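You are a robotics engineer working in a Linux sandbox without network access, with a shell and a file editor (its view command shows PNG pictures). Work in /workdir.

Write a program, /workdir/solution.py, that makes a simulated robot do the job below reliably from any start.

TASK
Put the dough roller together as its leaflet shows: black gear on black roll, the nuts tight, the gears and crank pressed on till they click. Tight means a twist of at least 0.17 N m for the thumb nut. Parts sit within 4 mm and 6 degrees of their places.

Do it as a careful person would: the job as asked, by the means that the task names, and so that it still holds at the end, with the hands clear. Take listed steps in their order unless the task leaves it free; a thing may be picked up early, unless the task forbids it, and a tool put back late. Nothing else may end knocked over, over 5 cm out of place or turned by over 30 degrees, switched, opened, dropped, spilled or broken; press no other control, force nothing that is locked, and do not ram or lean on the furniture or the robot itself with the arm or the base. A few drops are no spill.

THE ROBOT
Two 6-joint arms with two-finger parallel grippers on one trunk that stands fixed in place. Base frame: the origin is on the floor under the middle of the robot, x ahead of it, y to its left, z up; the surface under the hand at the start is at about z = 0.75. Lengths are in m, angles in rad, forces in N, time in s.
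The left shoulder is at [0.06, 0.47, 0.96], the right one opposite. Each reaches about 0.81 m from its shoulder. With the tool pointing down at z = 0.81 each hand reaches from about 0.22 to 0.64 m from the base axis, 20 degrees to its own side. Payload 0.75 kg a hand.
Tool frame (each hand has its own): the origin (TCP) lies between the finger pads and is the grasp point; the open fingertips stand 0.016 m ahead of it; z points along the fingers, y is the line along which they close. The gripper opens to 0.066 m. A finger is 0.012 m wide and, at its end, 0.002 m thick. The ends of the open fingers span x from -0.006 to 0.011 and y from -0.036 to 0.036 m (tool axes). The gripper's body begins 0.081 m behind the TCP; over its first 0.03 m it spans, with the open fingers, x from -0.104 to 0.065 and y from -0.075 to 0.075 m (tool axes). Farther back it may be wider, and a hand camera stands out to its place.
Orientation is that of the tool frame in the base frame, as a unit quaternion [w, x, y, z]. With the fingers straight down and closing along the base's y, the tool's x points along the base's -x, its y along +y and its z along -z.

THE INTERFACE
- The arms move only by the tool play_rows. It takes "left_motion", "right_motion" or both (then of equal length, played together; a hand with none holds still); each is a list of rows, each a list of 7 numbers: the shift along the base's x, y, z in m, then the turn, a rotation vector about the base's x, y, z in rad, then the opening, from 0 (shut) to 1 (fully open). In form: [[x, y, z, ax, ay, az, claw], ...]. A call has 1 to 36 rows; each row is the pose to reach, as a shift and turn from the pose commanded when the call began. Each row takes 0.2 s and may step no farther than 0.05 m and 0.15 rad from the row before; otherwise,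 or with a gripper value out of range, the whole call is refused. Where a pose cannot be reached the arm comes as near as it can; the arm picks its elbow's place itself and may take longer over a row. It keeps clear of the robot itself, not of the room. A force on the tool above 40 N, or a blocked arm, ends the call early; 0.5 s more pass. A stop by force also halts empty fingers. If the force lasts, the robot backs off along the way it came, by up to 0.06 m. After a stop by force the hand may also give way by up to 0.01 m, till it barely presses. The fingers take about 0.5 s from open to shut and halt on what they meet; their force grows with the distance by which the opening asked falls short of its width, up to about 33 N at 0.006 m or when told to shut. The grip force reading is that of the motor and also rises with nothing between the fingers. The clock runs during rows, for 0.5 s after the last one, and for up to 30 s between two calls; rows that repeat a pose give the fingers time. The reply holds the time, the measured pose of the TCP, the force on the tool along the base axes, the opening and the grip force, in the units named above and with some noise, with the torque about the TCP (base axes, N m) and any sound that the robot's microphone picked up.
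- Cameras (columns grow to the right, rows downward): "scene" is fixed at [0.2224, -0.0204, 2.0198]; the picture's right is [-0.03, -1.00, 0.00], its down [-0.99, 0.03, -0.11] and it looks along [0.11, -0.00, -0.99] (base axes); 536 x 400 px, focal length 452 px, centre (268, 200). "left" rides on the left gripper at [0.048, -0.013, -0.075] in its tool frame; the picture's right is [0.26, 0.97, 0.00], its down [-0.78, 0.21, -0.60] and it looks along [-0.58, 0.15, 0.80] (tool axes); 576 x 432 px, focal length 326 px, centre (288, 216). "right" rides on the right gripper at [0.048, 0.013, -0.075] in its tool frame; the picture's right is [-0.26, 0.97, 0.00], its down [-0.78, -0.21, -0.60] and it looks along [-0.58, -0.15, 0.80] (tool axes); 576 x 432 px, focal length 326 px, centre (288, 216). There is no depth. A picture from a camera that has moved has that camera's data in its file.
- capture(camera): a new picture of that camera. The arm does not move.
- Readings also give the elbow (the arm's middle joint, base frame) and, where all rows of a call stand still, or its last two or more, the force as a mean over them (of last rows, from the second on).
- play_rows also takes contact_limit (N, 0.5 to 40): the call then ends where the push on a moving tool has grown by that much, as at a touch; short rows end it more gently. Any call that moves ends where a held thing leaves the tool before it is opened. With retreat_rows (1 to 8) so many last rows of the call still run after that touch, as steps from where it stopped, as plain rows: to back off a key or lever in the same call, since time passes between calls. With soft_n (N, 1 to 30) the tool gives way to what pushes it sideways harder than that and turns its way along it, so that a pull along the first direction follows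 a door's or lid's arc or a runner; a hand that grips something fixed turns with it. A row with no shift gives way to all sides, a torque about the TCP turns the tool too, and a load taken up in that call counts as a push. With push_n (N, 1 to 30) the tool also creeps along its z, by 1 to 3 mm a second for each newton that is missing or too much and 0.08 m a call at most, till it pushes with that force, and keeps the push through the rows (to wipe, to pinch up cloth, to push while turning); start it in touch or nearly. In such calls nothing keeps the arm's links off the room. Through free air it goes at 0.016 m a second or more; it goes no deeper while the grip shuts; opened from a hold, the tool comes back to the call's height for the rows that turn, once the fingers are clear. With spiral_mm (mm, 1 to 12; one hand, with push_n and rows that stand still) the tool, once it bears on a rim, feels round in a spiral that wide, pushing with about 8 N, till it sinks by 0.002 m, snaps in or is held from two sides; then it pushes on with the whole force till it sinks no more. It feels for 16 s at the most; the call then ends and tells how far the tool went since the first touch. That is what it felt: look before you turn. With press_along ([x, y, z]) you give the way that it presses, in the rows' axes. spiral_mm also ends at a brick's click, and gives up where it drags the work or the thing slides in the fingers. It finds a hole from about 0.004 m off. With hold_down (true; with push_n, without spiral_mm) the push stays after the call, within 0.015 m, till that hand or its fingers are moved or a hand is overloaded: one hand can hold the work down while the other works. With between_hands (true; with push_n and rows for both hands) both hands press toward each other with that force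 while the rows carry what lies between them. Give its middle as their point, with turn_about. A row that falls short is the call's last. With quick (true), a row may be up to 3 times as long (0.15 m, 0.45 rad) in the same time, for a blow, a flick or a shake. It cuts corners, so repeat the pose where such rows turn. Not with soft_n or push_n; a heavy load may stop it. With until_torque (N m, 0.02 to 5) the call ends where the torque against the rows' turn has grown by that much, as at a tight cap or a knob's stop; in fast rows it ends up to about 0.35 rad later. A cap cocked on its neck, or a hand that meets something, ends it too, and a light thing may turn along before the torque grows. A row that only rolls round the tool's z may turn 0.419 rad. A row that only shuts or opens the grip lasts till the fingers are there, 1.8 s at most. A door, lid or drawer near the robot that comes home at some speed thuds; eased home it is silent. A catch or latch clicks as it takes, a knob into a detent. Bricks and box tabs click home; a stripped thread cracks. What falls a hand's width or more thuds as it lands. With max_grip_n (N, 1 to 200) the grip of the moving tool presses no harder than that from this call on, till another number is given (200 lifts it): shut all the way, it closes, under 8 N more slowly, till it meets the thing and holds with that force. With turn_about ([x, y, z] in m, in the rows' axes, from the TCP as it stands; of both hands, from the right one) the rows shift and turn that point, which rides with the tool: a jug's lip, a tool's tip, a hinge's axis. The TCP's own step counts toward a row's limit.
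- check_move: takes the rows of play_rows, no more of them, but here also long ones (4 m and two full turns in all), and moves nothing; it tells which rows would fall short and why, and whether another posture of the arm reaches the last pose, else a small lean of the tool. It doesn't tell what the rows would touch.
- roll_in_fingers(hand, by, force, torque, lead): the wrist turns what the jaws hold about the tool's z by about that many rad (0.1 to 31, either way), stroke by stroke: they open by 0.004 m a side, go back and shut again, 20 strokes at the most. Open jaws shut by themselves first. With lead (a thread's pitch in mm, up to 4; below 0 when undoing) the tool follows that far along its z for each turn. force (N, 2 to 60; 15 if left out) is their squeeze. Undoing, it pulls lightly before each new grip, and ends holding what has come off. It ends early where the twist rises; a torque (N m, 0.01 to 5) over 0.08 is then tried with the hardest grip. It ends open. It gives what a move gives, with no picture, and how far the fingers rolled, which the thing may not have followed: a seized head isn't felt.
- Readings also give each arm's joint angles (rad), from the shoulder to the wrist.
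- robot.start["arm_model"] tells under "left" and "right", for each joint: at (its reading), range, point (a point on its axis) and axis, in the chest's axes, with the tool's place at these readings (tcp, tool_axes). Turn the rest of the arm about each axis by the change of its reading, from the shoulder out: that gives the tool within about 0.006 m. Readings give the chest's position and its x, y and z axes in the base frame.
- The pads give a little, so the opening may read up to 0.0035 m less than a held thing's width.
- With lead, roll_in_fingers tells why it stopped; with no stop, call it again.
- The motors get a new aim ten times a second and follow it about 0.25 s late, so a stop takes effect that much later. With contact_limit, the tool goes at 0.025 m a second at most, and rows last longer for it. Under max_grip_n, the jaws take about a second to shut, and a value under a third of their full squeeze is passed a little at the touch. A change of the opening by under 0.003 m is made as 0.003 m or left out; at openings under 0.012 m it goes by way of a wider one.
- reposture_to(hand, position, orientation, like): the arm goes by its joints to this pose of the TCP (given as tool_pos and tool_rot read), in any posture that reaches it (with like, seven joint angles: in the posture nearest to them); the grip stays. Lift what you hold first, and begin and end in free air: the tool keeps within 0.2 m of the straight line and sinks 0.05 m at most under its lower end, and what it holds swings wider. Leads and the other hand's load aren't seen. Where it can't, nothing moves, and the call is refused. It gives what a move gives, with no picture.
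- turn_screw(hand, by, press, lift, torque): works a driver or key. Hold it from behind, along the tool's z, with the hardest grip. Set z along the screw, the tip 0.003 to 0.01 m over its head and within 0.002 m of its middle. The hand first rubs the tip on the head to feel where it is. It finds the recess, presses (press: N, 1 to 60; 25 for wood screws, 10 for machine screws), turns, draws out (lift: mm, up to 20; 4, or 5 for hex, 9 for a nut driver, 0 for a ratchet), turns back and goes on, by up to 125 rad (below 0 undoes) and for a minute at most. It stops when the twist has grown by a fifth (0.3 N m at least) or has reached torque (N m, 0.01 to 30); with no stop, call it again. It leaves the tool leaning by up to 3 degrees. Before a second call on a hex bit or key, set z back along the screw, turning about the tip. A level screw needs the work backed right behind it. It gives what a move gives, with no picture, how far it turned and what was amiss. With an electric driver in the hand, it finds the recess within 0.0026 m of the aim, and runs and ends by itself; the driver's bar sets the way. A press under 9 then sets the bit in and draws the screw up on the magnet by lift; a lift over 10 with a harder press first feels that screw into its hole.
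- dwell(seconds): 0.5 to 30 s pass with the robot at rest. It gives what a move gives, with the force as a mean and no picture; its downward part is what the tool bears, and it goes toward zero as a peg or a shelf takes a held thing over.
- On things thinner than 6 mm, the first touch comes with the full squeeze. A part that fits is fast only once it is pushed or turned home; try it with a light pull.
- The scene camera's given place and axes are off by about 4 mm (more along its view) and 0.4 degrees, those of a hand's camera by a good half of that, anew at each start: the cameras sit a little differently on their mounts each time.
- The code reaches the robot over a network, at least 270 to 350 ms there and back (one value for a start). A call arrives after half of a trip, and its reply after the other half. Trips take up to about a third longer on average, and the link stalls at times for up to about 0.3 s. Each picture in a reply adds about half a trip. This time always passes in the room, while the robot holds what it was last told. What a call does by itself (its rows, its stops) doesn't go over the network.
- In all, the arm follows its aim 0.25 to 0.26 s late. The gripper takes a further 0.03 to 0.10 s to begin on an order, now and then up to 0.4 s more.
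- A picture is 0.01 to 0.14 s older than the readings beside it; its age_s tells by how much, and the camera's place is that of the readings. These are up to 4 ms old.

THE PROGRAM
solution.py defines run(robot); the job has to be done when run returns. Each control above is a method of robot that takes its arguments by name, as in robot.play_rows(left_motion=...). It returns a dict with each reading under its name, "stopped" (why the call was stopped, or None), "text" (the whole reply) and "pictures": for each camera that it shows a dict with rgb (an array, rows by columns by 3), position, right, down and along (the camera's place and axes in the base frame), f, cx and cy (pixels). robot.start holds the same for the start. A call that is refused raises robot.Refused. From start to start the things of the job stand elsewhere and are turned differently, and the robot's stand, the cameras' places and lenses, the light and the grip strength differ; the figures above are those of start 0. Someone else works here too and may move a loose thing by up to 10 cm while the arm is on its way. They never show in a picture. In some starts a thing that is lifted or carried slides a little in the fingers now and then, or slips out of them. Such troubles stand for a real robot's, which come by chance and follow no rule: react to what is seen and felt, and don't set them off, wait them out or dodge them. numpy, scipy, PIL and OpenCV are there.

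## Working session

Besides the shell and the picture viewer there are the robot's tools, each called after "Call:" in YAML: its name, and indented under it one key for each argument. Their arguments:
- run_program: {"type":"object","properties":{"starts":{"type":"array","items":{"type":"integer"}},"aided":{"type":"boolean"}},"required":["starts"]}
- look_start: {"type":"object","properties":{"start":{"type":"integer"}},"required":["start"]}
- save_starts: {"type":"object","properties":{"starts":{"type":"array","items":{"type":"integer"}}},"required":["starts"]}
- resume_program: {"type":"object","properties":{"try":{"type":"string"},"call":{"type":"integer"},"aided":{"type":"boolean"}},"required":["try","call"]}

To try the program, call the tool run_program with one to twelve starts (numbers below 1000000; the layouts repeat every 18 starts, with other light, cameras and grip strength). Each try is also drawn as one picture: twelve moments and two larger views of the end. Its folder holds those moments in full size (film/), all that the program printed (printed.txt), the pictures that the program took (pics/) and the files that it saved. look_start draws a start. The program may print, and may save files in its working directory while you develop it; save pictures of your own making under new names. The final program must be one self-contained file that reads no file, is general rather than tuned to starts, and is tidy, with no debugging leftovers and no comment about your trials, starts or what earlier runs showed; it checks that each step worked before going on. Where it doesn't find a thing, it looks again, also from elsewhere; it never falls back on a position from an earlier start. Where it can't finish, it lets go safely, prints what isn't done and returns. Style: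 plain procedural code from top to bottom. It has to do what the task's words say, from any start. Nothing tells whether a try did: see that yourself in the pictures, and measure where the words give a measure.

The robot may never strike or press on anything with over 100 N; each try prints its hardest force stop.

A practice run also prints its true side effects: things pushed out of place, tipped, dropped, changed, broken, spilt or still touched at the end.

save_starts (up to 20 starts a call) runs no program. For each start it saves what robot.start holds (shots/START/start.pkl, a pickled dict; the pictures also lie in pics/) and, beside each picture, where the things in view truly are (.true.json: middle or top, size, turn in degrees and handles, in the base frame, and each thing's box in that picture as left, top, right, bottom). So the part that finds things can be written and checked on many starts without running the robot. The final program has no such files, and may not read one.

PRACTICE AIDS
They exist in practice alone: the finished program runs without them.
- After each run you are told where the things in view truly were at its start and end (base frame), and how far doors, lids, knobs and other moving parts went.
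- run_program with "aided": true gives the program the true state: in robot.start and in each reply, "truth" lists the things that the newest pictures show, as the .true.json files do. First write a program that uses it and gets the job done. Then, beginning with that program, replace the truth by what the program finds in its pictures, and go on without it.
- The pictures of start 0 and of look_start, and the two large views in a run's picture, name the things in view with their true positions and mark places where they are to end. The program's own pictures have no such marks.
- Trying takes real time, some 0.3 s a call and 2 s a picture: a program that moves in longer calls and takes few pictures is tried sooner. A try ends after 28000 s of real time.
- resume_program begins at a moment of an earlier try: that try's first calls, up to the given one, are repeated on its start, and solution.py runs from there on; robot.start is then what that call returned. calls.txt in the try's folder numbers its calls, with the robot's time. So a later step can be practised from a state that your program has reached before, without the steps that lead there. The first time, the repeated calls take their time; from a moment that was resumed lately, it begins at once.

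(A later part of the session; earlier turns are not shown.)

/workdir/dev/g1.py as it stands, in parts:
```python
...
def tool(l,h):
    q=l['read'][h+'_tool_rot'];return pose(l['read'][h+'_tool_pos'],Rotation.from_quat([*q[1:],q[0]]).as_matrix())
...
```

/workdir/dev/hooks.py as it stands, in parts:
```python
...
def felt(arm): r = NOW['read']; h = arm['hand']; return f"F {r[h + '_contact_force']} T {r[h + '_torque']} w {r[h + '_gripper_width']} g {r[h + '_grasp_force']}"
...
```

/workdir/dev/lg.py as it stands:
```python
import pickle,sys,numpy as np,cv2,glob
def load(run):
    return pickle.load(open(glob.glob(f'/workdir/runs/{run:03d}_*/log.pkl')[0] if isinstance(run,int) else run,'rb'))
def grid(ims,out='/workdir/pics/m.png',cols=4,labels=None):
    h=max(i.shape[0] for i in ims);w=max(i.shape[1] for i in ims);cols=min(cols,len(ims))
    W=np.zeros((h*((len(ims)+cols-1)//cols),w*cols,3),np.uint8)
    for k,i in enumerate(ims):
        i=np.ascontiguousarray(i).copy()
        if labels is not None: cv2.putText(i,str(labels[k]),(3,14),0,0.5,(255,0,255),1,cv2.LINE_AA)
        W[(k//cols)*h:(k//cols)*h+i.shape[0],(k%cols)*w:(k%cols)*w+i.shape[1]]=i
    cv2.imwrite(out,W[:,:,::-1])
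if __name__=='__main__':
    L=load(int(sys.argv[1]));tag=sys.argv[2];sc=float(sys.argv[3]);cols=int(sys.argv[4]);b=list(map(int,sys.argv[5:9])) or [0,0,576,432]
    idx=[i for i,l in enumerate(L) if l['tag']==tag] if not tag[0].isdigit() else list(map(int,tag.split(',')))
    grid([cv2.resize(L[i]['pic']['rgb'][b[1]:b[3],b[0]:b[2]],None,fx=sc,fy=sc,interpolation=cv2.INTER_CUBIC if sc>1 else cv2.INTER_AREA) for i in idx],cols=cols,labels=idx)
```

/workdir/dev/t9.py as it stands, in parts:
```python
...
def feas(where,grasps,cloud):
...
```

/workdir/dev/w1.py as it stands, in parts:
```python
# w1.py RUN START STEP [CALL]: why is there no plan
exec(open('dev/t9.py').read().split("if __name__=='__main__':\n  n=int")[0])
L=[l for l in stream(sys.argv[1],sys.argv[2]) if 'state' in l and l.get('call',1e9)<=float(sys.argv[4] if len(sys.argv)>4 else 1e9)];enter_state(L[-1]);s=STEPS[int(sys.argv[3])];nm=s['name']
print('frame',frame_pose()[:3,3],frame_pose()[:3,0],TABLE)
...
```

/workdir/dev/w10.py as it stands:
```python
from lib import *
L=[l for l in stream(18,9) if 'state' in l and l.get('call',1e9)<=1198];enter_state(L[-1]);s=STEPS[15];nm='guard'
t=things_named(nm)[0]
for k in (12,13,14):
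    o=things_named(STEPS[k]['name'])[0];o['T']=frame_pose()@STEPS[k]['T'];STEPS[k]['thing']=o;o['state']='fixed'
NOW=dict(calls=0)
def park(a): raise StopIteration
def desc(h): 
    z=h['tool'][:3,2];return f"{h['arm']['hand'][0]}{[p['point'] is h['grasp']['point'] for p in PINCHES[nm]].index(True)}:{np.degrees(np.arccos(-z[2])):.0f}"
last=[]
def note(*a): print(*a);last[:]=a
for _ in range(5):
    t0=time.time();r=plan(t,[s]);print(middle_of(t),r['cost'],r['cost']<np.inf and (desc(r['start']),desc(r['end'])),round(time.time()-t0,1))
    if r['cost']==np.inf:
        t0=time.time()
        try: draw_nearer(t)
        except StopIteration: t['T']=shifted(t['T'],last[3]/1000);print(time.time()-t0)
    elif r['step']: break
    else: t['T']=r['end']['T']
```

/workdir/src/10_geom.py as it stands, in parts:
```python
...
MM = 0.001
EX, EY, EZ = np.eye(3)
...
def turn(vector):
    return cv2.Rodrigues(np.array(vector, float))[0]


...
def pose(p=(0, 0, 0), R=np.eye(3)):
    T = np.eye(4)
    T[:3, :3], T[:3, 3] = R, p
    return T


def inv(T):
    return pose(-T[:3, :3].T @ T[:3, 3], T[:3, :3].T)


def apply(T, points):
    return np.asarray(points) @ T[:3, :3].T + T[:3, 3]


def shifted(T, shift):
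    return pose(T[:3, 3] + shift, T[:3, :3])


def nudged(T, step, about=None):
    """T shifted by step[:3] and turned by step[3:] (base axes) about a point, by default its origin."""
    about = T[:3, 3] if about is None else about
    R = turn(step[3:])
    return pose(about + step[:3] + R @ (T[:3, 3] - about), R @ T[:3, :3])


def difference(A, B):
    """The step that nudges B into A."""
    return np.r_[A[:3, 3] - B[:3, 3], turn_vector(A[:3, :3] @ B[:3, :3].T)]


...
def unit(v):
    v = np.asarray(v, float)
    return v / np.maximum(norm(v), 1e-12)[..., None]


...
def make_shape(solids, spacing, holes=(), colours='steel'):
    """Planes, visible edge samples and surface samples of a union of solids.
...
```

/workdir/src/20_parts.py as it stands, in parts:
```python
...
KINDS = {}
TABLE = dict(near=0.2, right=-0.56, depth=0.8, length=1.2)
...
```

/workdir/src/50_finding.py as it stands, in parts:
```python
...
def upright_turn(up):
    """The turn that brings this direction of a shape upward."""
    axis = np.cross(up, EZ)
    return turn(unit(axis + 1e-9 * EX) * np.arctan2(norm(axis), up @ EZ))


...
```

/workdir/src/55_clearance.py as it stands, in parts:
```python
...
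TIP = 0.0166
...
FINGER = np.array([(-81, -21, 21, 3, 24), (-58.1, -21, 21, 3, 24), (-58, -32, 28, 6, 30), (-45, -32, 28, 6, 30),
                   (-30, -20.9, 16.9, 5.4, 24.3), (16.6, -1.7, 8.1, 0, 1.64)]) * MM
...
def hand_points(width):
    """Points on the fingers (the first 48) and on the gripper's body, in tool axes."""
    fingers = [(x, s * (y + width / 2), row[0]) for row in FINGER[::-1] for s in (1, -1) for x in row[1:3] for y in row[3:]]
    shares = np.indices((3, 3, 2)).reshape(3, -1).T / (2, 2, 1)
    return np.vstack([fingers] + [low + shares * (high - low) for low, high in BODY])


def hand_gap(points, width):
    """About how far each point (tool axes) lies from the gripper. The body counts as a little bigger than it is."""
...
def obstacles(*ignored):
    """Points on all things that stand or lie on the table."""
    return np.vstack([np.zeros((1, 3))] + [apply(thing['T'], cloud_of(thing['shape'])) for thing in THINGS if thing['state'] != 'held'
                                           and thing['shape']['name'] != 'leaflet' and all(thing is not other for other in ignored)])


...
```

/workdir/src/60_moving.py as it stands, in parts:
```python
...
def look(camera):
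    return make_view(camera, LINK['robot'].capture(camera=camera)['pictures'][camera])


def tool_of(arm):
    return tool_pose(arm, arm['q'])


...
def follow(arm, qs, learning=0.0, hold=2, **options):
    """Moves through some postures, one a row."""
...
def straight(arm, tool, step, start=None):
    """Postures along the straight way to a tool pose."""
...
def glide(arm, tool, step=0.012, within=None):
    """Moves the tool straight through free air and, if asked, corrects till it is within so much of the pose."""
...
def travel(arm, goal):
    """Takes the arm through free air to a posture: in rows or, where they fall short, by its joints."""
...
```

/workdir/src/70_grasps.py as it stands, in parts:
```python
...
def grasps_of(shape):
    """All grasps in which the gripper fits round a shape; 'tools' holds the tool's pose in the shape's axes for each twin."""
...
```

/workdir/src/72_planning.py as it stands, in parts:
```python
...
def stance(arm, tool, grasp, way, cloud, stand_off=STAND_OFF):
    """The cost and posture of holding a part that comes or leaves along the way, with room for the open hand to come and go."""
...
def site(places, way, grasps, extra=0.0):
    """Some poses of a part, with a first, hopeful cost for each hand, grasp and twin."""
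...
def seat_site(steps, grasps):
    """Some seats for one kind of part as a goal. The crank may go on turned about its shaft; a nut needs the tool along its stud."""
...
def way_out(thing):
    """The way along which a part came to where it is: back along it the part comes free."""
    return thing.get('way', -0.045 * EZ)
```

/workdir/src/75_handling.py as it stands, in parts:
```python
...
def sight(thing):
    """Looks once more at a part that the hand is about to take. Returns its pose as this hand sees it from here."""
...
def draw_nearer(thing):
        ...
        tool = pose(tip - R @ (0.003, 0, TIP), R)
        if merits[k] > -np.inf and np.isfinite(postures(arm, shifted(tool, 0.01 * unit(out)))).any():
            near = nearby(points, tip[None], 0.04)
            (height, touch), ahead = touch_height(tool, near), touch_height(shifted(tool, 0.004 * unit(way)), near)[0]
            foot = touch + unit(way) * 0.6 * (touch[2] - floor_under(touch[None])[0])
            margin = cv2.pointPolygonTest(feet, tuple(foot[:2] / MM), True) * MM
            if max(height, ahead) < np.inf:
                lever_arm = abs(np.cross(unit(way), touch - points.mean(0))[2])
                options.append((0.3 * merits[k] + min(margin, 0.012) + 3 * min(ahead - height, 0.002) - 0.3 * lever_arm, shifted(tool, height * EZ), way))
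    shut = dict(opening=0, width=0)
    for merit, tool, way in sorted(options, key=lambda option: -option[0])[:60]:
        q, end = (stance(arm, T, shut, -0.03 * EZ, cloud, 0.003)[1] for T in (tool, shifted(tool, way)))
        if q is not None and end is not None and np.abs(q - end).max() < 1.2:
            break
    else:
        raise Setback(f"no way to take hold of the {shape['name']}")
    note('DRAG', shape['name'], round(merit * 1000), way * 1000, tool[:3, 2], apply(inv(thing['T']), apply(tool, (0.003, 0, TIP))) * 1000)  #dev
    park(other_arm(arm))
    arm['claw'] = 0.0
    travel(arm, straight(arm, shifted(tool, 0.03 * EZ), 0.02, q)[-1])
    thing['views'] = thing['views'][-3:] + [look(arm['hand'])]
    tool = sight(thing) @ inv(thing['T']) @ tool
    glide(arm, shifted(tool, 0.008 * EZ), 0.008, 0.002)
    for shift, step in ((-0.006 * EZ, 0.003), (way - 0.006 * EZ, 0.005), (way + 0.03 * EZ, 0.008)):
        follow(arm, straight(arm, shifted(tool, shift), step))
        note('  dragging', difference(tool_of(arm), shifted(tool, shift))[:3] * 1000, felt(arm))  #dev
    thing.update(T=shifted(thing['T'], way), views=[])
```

```bash
cd /workdir && sed -i '1s/.*/exec(open("dev\/lib.py").read())/' dev/w10.py && python3 - <<'E'
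import sys;sys.path.insert(0,'dev');from ed import *
sub('75',"min(margin, 0.012) + 3 *","min(margin, 0.012) + 3 * min(margin, 0) + 3 *")
sub('75',"""        if q is not None and end is not None and""","""        note('  option', round(merit * 1000), way * 1000, tool[:3, 2], tool[2, 0].round(2), apply(inv(thing['T']), apply(tool, (0.003, 0, TIP))) * 1000, q, end is not None)  #dev
        if q is not None and end is not None and""")
E
python3 dev/w10.py | cut -c1-200 | head -50
```

```text
[0.67 0.07 0.75] inf False 0.6
  option 31 [ -85.71 -111.7     0.  ] [ 0.56 -0.55 -0.62] -0.79 [38.67  9.72 57.36] None False
  option 30 [-99.71  13.13   0.  ] [ 0.53 -0.51 -0.68] 0.74 [-13.69  -8.44  41.21] [0.53 1.1  0.9  0.46 0.39 2.53] False
  option 28 [-99.71  13.13   0.  ] [ 0.55 -0.55 -0.63] -0.77 [-37.49  -7.8   46.05] [ 0.56  1.03  1.04  0.75  0.26 -0.89] False
  option 27 [-99.71  13.13   0.  ] [ 0.66 -0.51 -0.55] 0.84 [-28.34 -10.34  44.69] None False
  option 26 [-99.71 -13.13   0.  ] [ 0.74 -0.27 -0.61] -0.79 [ 3.25 -7.82 44.16] [ 0.62  1.1   0.92 -0.78  0.34  0.91] False
  option 25 [-99.71  13.13   0.  ] [ 0.68 -0.22 -0.7 ] 0.72 [ 6.33 -7.8  47.78] [ 0.62  1.13  0.81 -0.48  0.5  -2.51] False
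  option 25 [ -85.71 -111.7     0.  ] [ 0.52 -0.62 -0.59] -0.81 [ 6.25 -6.54 55.9 ] [ 0.45  1.08  0.98  1.12  0.4  -1.37] False
  option 24 [ -85.71 -111.7     0.  ] [ 0.73 -0.39 -0.56] 0.83 [24.17 13.23 57.84] None False
  option 24 [-111.7   -85.71    0.  ] [ 0.58 -0.34 -0.74] -0.67 [-6.25 -2.72 56.38] [ 0.57  1.07  0.89 -0.07  0.46  0.08] False
  option 23 [-99.71  13.13   0.  ] [ 0.47 -0.37 -0.8 ] -0.6 [-36.7   -7.18  52.35] [ 0.59  1.1   0.77  0.08  0.65 -0.14] False
  option 23 [-99.71 -13.13   0.  ] [ 0.67 -0.48 -0.57] -0.82 [ 3.36 -7.82 51.49] None False
  option 23 [-69.8    9.19   0.  ] [ 0.76 -0.32 -0.56] -0.83 [-4.85 -8.45 41.91] [ 0.62  1.08  1.   -1.09  0.23  1.19] False
  option 21 [-92.92 -38.49   0.  ] [ 0.68 -0.25 -0.69] 0.72 [ 1.81 -7.17 52.67] [ 0.61  1.08  0.9  -0.48  0.44 -2.54] False
  option 20 [-111.7   -85.71    0.  ] [ 0.72 -0.35 -0.6 ] -0.8 [50.    1.99 57.64] None False
  option 19 [-111.7   -85.71    0.  ] [ 0.7  -0.18 -0.69] -0.72 [31.84 -1.17 57.84] [ 0.58  1.14  0.79 -0.52  0.52  0.68] False
  option 19 [-111.7   -85.71    0.  ] [ 0.36 -0.48 -0.8 ] 0.6 [-25.1   -4.62  55.4 ] [0.52 1.13 0.73 0.38 0.73 2.49] False
  option 18 [-111.7   -85.71    0.  ] [ 0.67 -0.36 -0.65] 0.76 [-2.68  5.37 57.84] None False
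  option 18 [-92.92 -38.49   0.  ] [ 0.61 -0.33 -0.72] -0.69 [-8.61 22.01 56.1 ] [ 0.58  1.06  1.01 -0.22  0.33  0.25] False
  option 17 [-99.71 -13.13   0.  ] [ 0.69 -0.48 -0.54] 0.84 [50.   -9.09 47.97] None False
  option 16 [-99.71  13.13   0.  ] [ 0.71 -0.25 -0.65] -0.76 [-26.25  -7.18  56.19] [ 0.66  1.03  1.03 -0.79  0.37  0.95] False
  option 13 [ -85.71 -111.7     0.  ] [ 0.73 -0.23 -0.64] 0.77 [ 1.25 23.28 57.26] None False
  option 13 [-111.7   -85.71    0.  ] [ 0.55 -0.19 -0.81] 0.58 [-35.18   0.84  58.14] [ 0.66  1.1   0.79 -0.29  0.7  -2.67] False
  option 13 [-99.71 -13.13   0.  ] [ 0.6  -0.22 -0.77] 0.64 [-28.48   0.11  58.14] [ 0.65  1.07  0.89 -0.37  0.58 -2.61] False
  option 13 [-69.8   -9.19   0.  ] [ 0.55 -0.27 -0.79] 0.61 [-28.75  -5.91  55.6 ] [ 0.63  1.08  0.83 -0.19  0.62 -2.86] False
  option 13 [-99.71  13.13   0.  ] [ 0.7  -0.28 -0.66] -0.75 [-6.48 -4.16 57.07] [ 0.62  1.04  1.01 -0.6   0.34  0.72] False
  option 12 [ -85.71 -111.7     0.  ] [ 0.74 -0.39 -0.55] 0.83 [-8.75 23.28 57.26] None False
  option 12 [-69.8   -9.19   0.  ] [ 0.59 -0.36 -0.72] -0.69 [11.25 -2.72 56.38] [ 0.54  1.09  0.87  0.03  0.44 -0.06] True
DRAG guard 12 [-69.8   -9.19   0.  ] [ 0.59 -0.36 -0.72] [11.25 -2.72 56.38]
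4.699504852294922
[0.6  0.06 0.75] inf False 0.3
  option 39 [-55.85  42.86   0.  ] [ 0.47 -0.56 -0.68] -0.73 [-1.08 -7.18 26.93] [ 0.57  0.99  1.13  0.81  0.32 -1.01] True
DRAG guard 39 [-55.85  42.86   0.  ] [ 0.47 -0.56 -0.68] [-1.08 -7.18 26.93]
6.21449875831604
[0.55 0.1  0.75] inf False 0.3
  option 7 [ 15.39 -37.17   0.  ] [ 0.31 -0.13 -0.94] 0.34 [ 6.95  7.4  59.31] [ 0.64  0.8   1.3  -0.12  0.73 -2.83] False
  option 7 [ 15.39 -37.17   0.  ] [ 0.32 -0.53 -0.79] 0.62 [ 4.96 13.14 58.72] None True
  option 7 [ 15.39 -37.17   0.  ] [ 0.64 -0.2  -0.74] 0.67 [-0.49  2.33 58.14] None False
  option 6 [  5.25 -39.88   0.  ] [ 0.64 -0.37 -0.68] -0.73 [13.67 18.41 58.14] None False
  option 6 [ -5.25 -39.88   0.  ] [ 0.52 -0.32 -0.79] 0.61 [ 9.72 -3.66 56.48] None False
  option 6 [ -5.25 -39.88   0.  ] [ 0.72 -0.3  -0.62] 0.78 [13.58 11.67 57.55] None False
  option 5 [39.88 -5.25  0.  ] [ 0.49 -0.35 -0.8 ] 0.61 [-19.77  17.43  59.31] None False
  option 5 [ 15.39 -37.17   0.  ] [ 0.47 -0.39 -0.79] 0.61 [-6.95  9.43 58.14] None False
  option 5 [ 31.92 -24.49   0.  ] [ 0.47 -0.41 -0.78] -0.63 [-1.25 -2.72 56.38] None True
  option 5 [39.88 -5.25  0.  ] [ 0.62 -0.44 -0.65] 0.76 [-12.64  13.43  56.67] None False
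  option 5 [ 37.17 -15.39   0.  ] [ 0.44 -0.67 -0.6 ] -0.8 [-17.23  -2.29  56.67] [ 0.52  0.73  1.75 -1.03 -0.4   0.68] True
  option 5 [  5.25 -39.88   0.  ] [ 0.12 -0.29 -0.95] 0.31 [14.21 -0.65 58.72] [0.52 0.86 1.16 0.26 0.9  2.31] True
DRAG guard 5 [  5.25 -39.88   0.  ] [ 0.12 -0.29 -0.95] [14.21 -0.65 58.72]
6.592101573944092
[0.55 0.06 0.75] inf False 0.3
```

```bash
cd /workdir && python3 - <<'E'
import sys;sys.path.insert(0,'dev');from ed import *
sub('75',"""                options.append((0.3 * merits[k] + min(margin, 0.012) + 3 * min(margin, 0) + 3 * min(ahead - height, 0.002) - 0.3 * lever_arm, shifted(tool, height * EZ), way))
""","""                tool, righting = shifted(tool, height * EZ), np.cross(R[:, 2], -EZ) * 4 * max(-way @ unit(out), 0)
                options.append((0.3 * merits[k] + min(margin, 0.012) + 3 * min(margin, 0) + 3 * min(ahead - height, 0.002) - 0.3 * lever_arm,
                                tool, nudged(tool, np.r_[way, righting], touch), way))
""")
sub('75',"""    for merit, tool, way in sorted(options, key=lambda option: -option[0])[:60]:
        q, end = (stance(arm, T, shut, -0.03 * EZ, cloud, 0.003)[1] for T in (tool, shifted(tool, way)))
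""","""    for merit, first, last, way in sorted(options, key=lambda option: -option[0])[:80]:
        q, end = (stance(arm, tool, shut, -0.03 * EZ, cloud, 0.003)[1] for tool in (first, last))
""")
sub('75',"""        note('  option', round(merit * 1000), way * 1000, tool[:3, 2], tool[2, 0].round(2), apply(inv(thing['T']), apply(tool, (0.003, 0, TIP))) * 1000, q, end is not None)  #dev
""","")
sub('75',"way * 1000, tool[:3, 2], apply(inv(thing['T']), apply(tool, (0.003, 0, TIP))) * 1000)","way * 1000, first[:3, 2], apply(inv(thing['T']), apply(first, (0.003, 0, TIP))) * 1000)")
sub('75',"""    travel(arm, straight(arm, shifted(tool, 0.03 * EZ), 0.02, q)[-1])
    thing['views'] = thing['views'][-3:] + [look(arm['hand'])]
    tool = sight(thing) @ inv(thing['T']) @ tool
    glide(arm, shifted(tool, 0.008 * EZ), 0.008, 0.002)
    for shift, step in ((-0.006 * EZ, 0.003), (way - 0.006 * EZ, 0.005), (way + 0.03 * EZ, 0.008)):
        follow(arm, straight(arm, shifted(tool, shift), step))
        note('  dragging', difference(tool_of(arm), shifted(tool, shift))[:3] * 1000, felt(arm))  #dev
""","""    travel(arm, straight(arm, shifted(first, 0.03 * EZ), 0.02, q)[-1])
    thing['views'] = thing['views'][-3:] + [look(arm['hand'])]
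    error = sight(thing)[:3, 3] - thing['T'][:3, 3]
    glide(arm, shifted(first, error + 0.008 * EZ), 0.008, 0.002)
    for tool, height, step in ((first, -0.006, 0.003), (last, -0.006, 0.005), (last, 0.03, 0.008)):
        follow(arm, straight(arm, shifted(tool, error + height * EZ), step))
        note('  dragging', difference(tool_of(arm), shifted(tool, error + height * EZ))[:3] * 1000, felt(arm))  #dev
""")
sub('dev/w10.py','exec(open("dev/lib.py").read())',"exec(open('dev/t9.py').read().split(\"if __name__=='__main__':\\n  n=int\")[0])")
sub('dev/w10.py',"""        t0=time.time()
        try""","""        t0=time.time();grasps,cloud=grasps_of(t['shape']),obstacles(t);print('  start',*feas(site(t['T'],way_out(t),grasps),grasps,cloud));print('  goal',*feas(seat_site([s],grasps),grasps,cloud))
        try""")
E
python3 dev/w10.py | cut -c1-200 | head -50
```

```text
[0.67 0.07 0.75] inf False 0.6
  start 0  {}
  goal 44 lp0:0.0/15d lp1:0.0/15d lp2:0.0/15d rp0:-0.0/0d rp1:0.0/14d rp2:-0.0/0d {'hand': 252.0, 'best': 15.3, 'ik/way': 79.0}
DRAG guard 23 [-69.8    9.19   0.  ] [ 0.76 -0.32 -0.56] [-4.85 -8.45 41.91]
6.8362181186676025
[0.6  0.08 0.75] inf False 0.3
  start 0  {}
  goal 44 lp0:0.0/15d lp1:0.0/15d lp2:0.0/15d rp0:-0.0/0d rp1:0.0/14d rp2:-0.0/0d {'hand': 252.0, 'best': 15.3, 'ik/way': 79.0}
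DRAG guard 36 [-65.04  26.94   0.  ] [ 0.48 -0.55 -0.68] [-1.08 -7.18 26.93]
8.402262210845947
[0.54 0.11 0.75] inf False 0.3
  start 0  {}
  goal 44 lp0:0.0/15d lp1:0.0/15d lp2:0.0/15d rp0:-0.0/0d rp1:0.0/14d rp2:-0.0/0d {'hand': 252.0, 'best': 15.3, 'ik/way': 79.0}
DRAG guard 9 [39.88 -5.25  0.  ] [ 0.39 -0.39 -0.83] [-18.75  -2.72  56.38]
8.622483968734741
[0.58 0.1  0.75] inf False 0.3
  start 0  {}
  goal 44 lp0:0.0/15d lp1:0.0/15d lp2:0.0/15d rp0:-0.0/0d rp1:0.0/14d rp2:-0.0/0d {'hand': 252.0, 'best': 15.3, 'ik/way': 79.0}
DRAG guard 22 [-39.88  -5.25   0.  ] [ 0.16 -0.37 -0.92] [-15.23  -5.27  45.35]
8.162832975387573
[0.54 0.1  0.75] inf False 0.3
  start 0  {}
  goal 44 lp0:0.0/15d lp1:0.0/15d lp2:0.0/15d rp0:-0.0/0d rp1:0.0/14d rp2:-0.0/0d {'hand': 252.0, 'best': 15.3, 'ik/way': 79.0}
DRAG guard 10 [39.88  5.25  0.  ] [ 0.35 -0.56 -0.75] [-26.67   1.26  58.43]
8.670173406600952
```

```bash
cd /workdir && cat > dev/w11.py <<'E'
from lib import *
sh=KINDS['guard'];R0=upright_turn(sh['rests'][0]);T=pose((0.5,0,0.75-(sh['corners']@R0.T)[:,2].min()),R0);TABLE['right']=-2
pts=np.vstack([sh['edge'],sh['skin']]);dense=make_shape(sh['solids'],1);pts=np.vstack([dense['edge'],dense['skin']])
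face=np.array([(x,y,54) for x in np.arange(30.25,50,.5) for y in np.arange(2.25,26,.5)])*MM
for beta in (25,30,35,40,45):
  for flip in (1,-1):
   for tw in (0,10):
    b=np.radians(beta);z=np.array([-np.sin(b),np.cos(b),0]);y=EZ*flip;R=np.c_[np.cross(y,z),y,z];R=turn(R[:,0]*np.radians(tw)*flip*np.sign(R[1,0]*flip+1e-9)*0+EX*np.radians(-tw))@R;best=(0,)
    for x in np.arange(40,52,1.):
      for yy in np.arange(10,26,1.):
        tool=pose(np.array([x,yy,54])*MM-R@(0.0032,0,TIP),R);loc=apply(inv(tool),pts)
        g=hand_gap(np.vstack([loc,loc+.015*EZ]),0.013).min();P=apply(T@tool,hand_points(0.013));low=(P[:8,2].min()-.75,P[8:,2].min()-.75)
        if g>0.002 and low[0]>0.001:
            f=apply(inv(tool),face);x0,x1=(np.interp(f[:,2],FINGER[:,0],FINGER[:,k]) for k in (1,2));area=np.sum((f[:,2]<TIP)&(f[:,0]>x0)&(f[:,0]<x1))*.25
            if area>best[0]: best=(area,x,yy,round(g*1000,1),np.round(np.array(low)*1000,1))
    print(beta,flip,tw,'tool x up',(T@tool)[2,0].round(2),'z',(T@tool)[:3,2],best)
E
python3 dev/w11.py
```

```text
25 1 0 tool x up 0.38 z [-0.42  0.38 -0.82] (0,)
25 1 10 tool x up 0.41 z [-0.42  0.23 -0.88] (0,)
25 -1 0 tool x up -0.38 z [-0.42  0.38 -0.82] (0,)
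25 -1 10 tool x up -0.41 z [-0.42  0.23 -0.88] (0,)
30 1 0 tool x up 0.45 z [-0.5   0.36 -0.79] (0,)
30 1 10 tool x up 0.48 z [-0.5   0.22 -0.84] (0,)
30 -1 0 tool x up -0.45 z [-0.5   0.36 -0.79] (0,)
30 -1 10 tool x up -0.48 z [-0.5   0.22 -0.84] (0,)
35 1 0 tool x up 0.52 z [-0.57  0.34 -0.74] (np.float64(23.5), np.float64(50.0), np.float64(19.0), np.float64(2.2), array([ 1.2, 16.4]))
35 1 10 tool x up 0.55 z [-0.57  0.21 -0.79] (np.float64(13.5), np.float64(51.0), np.float64(19.0), np.float64(2.1), array([ 2.4, 22.9]))
35 -1 0 tool x up -0.52 z [-0.57  0.34 -0.74] (0,)
35 -1 10 tool x up -0.55 z [-0.57  0.21 -0.79] (0,)
40 1 0 tool x up 0.58 z [-0.64  0.32 -0.7 ] (np.float64(29.5), np.float64(49.0), np.float64(18.0), np.float64(2.2), array([ 1.8, 10.6]))
40 1 10 tool x up 0.62 z [-0.64  0.2  -0.74] (np.float64(18.5), np.float64(50.0), np.float64(19.0), np.float64(2.3), array([ 2.1, 16.5]))
40 -1 0 tool x up -0.58 z [-0.64  0.32 -0.7 ] (0,)
40 -1 10 tool x up -0.62 z [-0.64  0.2  -0.74] (0,)
45 1 0 tool x up 0.64 z [-0.71  0.3  -0.64] (np.float64(38.0), np.float64(48.0), np.float64(17.0), np.float64(2.0), array([ 2.5, -0.9]))
45 1 10 tool x up 0.68 z [-0.71  0.18 -0.68] (np.float64(24.75), np.float64(49.0), np.float64(18.0), np.float64(2.1), array([2.7, 4.2]))
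45 -1 0 tool x up -0.64 z [-0.71  0.3  -0.64] (np.float64(9.75), np.float64(51.0), np.float64(17.0), np.float64(2.2), array([ 2.5, 10.5]))
45 -1 10 tool x up -0.68 z [-0.71  0.18 -0.68] (np.float64(10.0), np.float64(51.0), np.float64(19.0), np.float64(2.1), array([ 1.8, 15.7]))
```

```bash
cd /workdir && ls && wc -l src/*.py
```

```text
__pycache__
bak
build.sh
dev
list_truth.py
list_truth2.py
pics
runs
shots
solution.py
src
start0
truth.txt
   174 src/10_geom.py
    96 src/20_parts.py
   119 src/30_kinematics.py
   336 src/40_vision.py
    79 src/45_calibration.py
   235 src/50_finding.py
   134 src/55_clearance.py
   212 src/60_moving.py
   180 src/65_survey.py
    84 src/70_grasps.py
   166 src/72_planning.py
   220 src/75_handling.py
   252 src/80_fitting.py
   140 src/85_frame.py
   142 src/90_job.py
  2569 total
```

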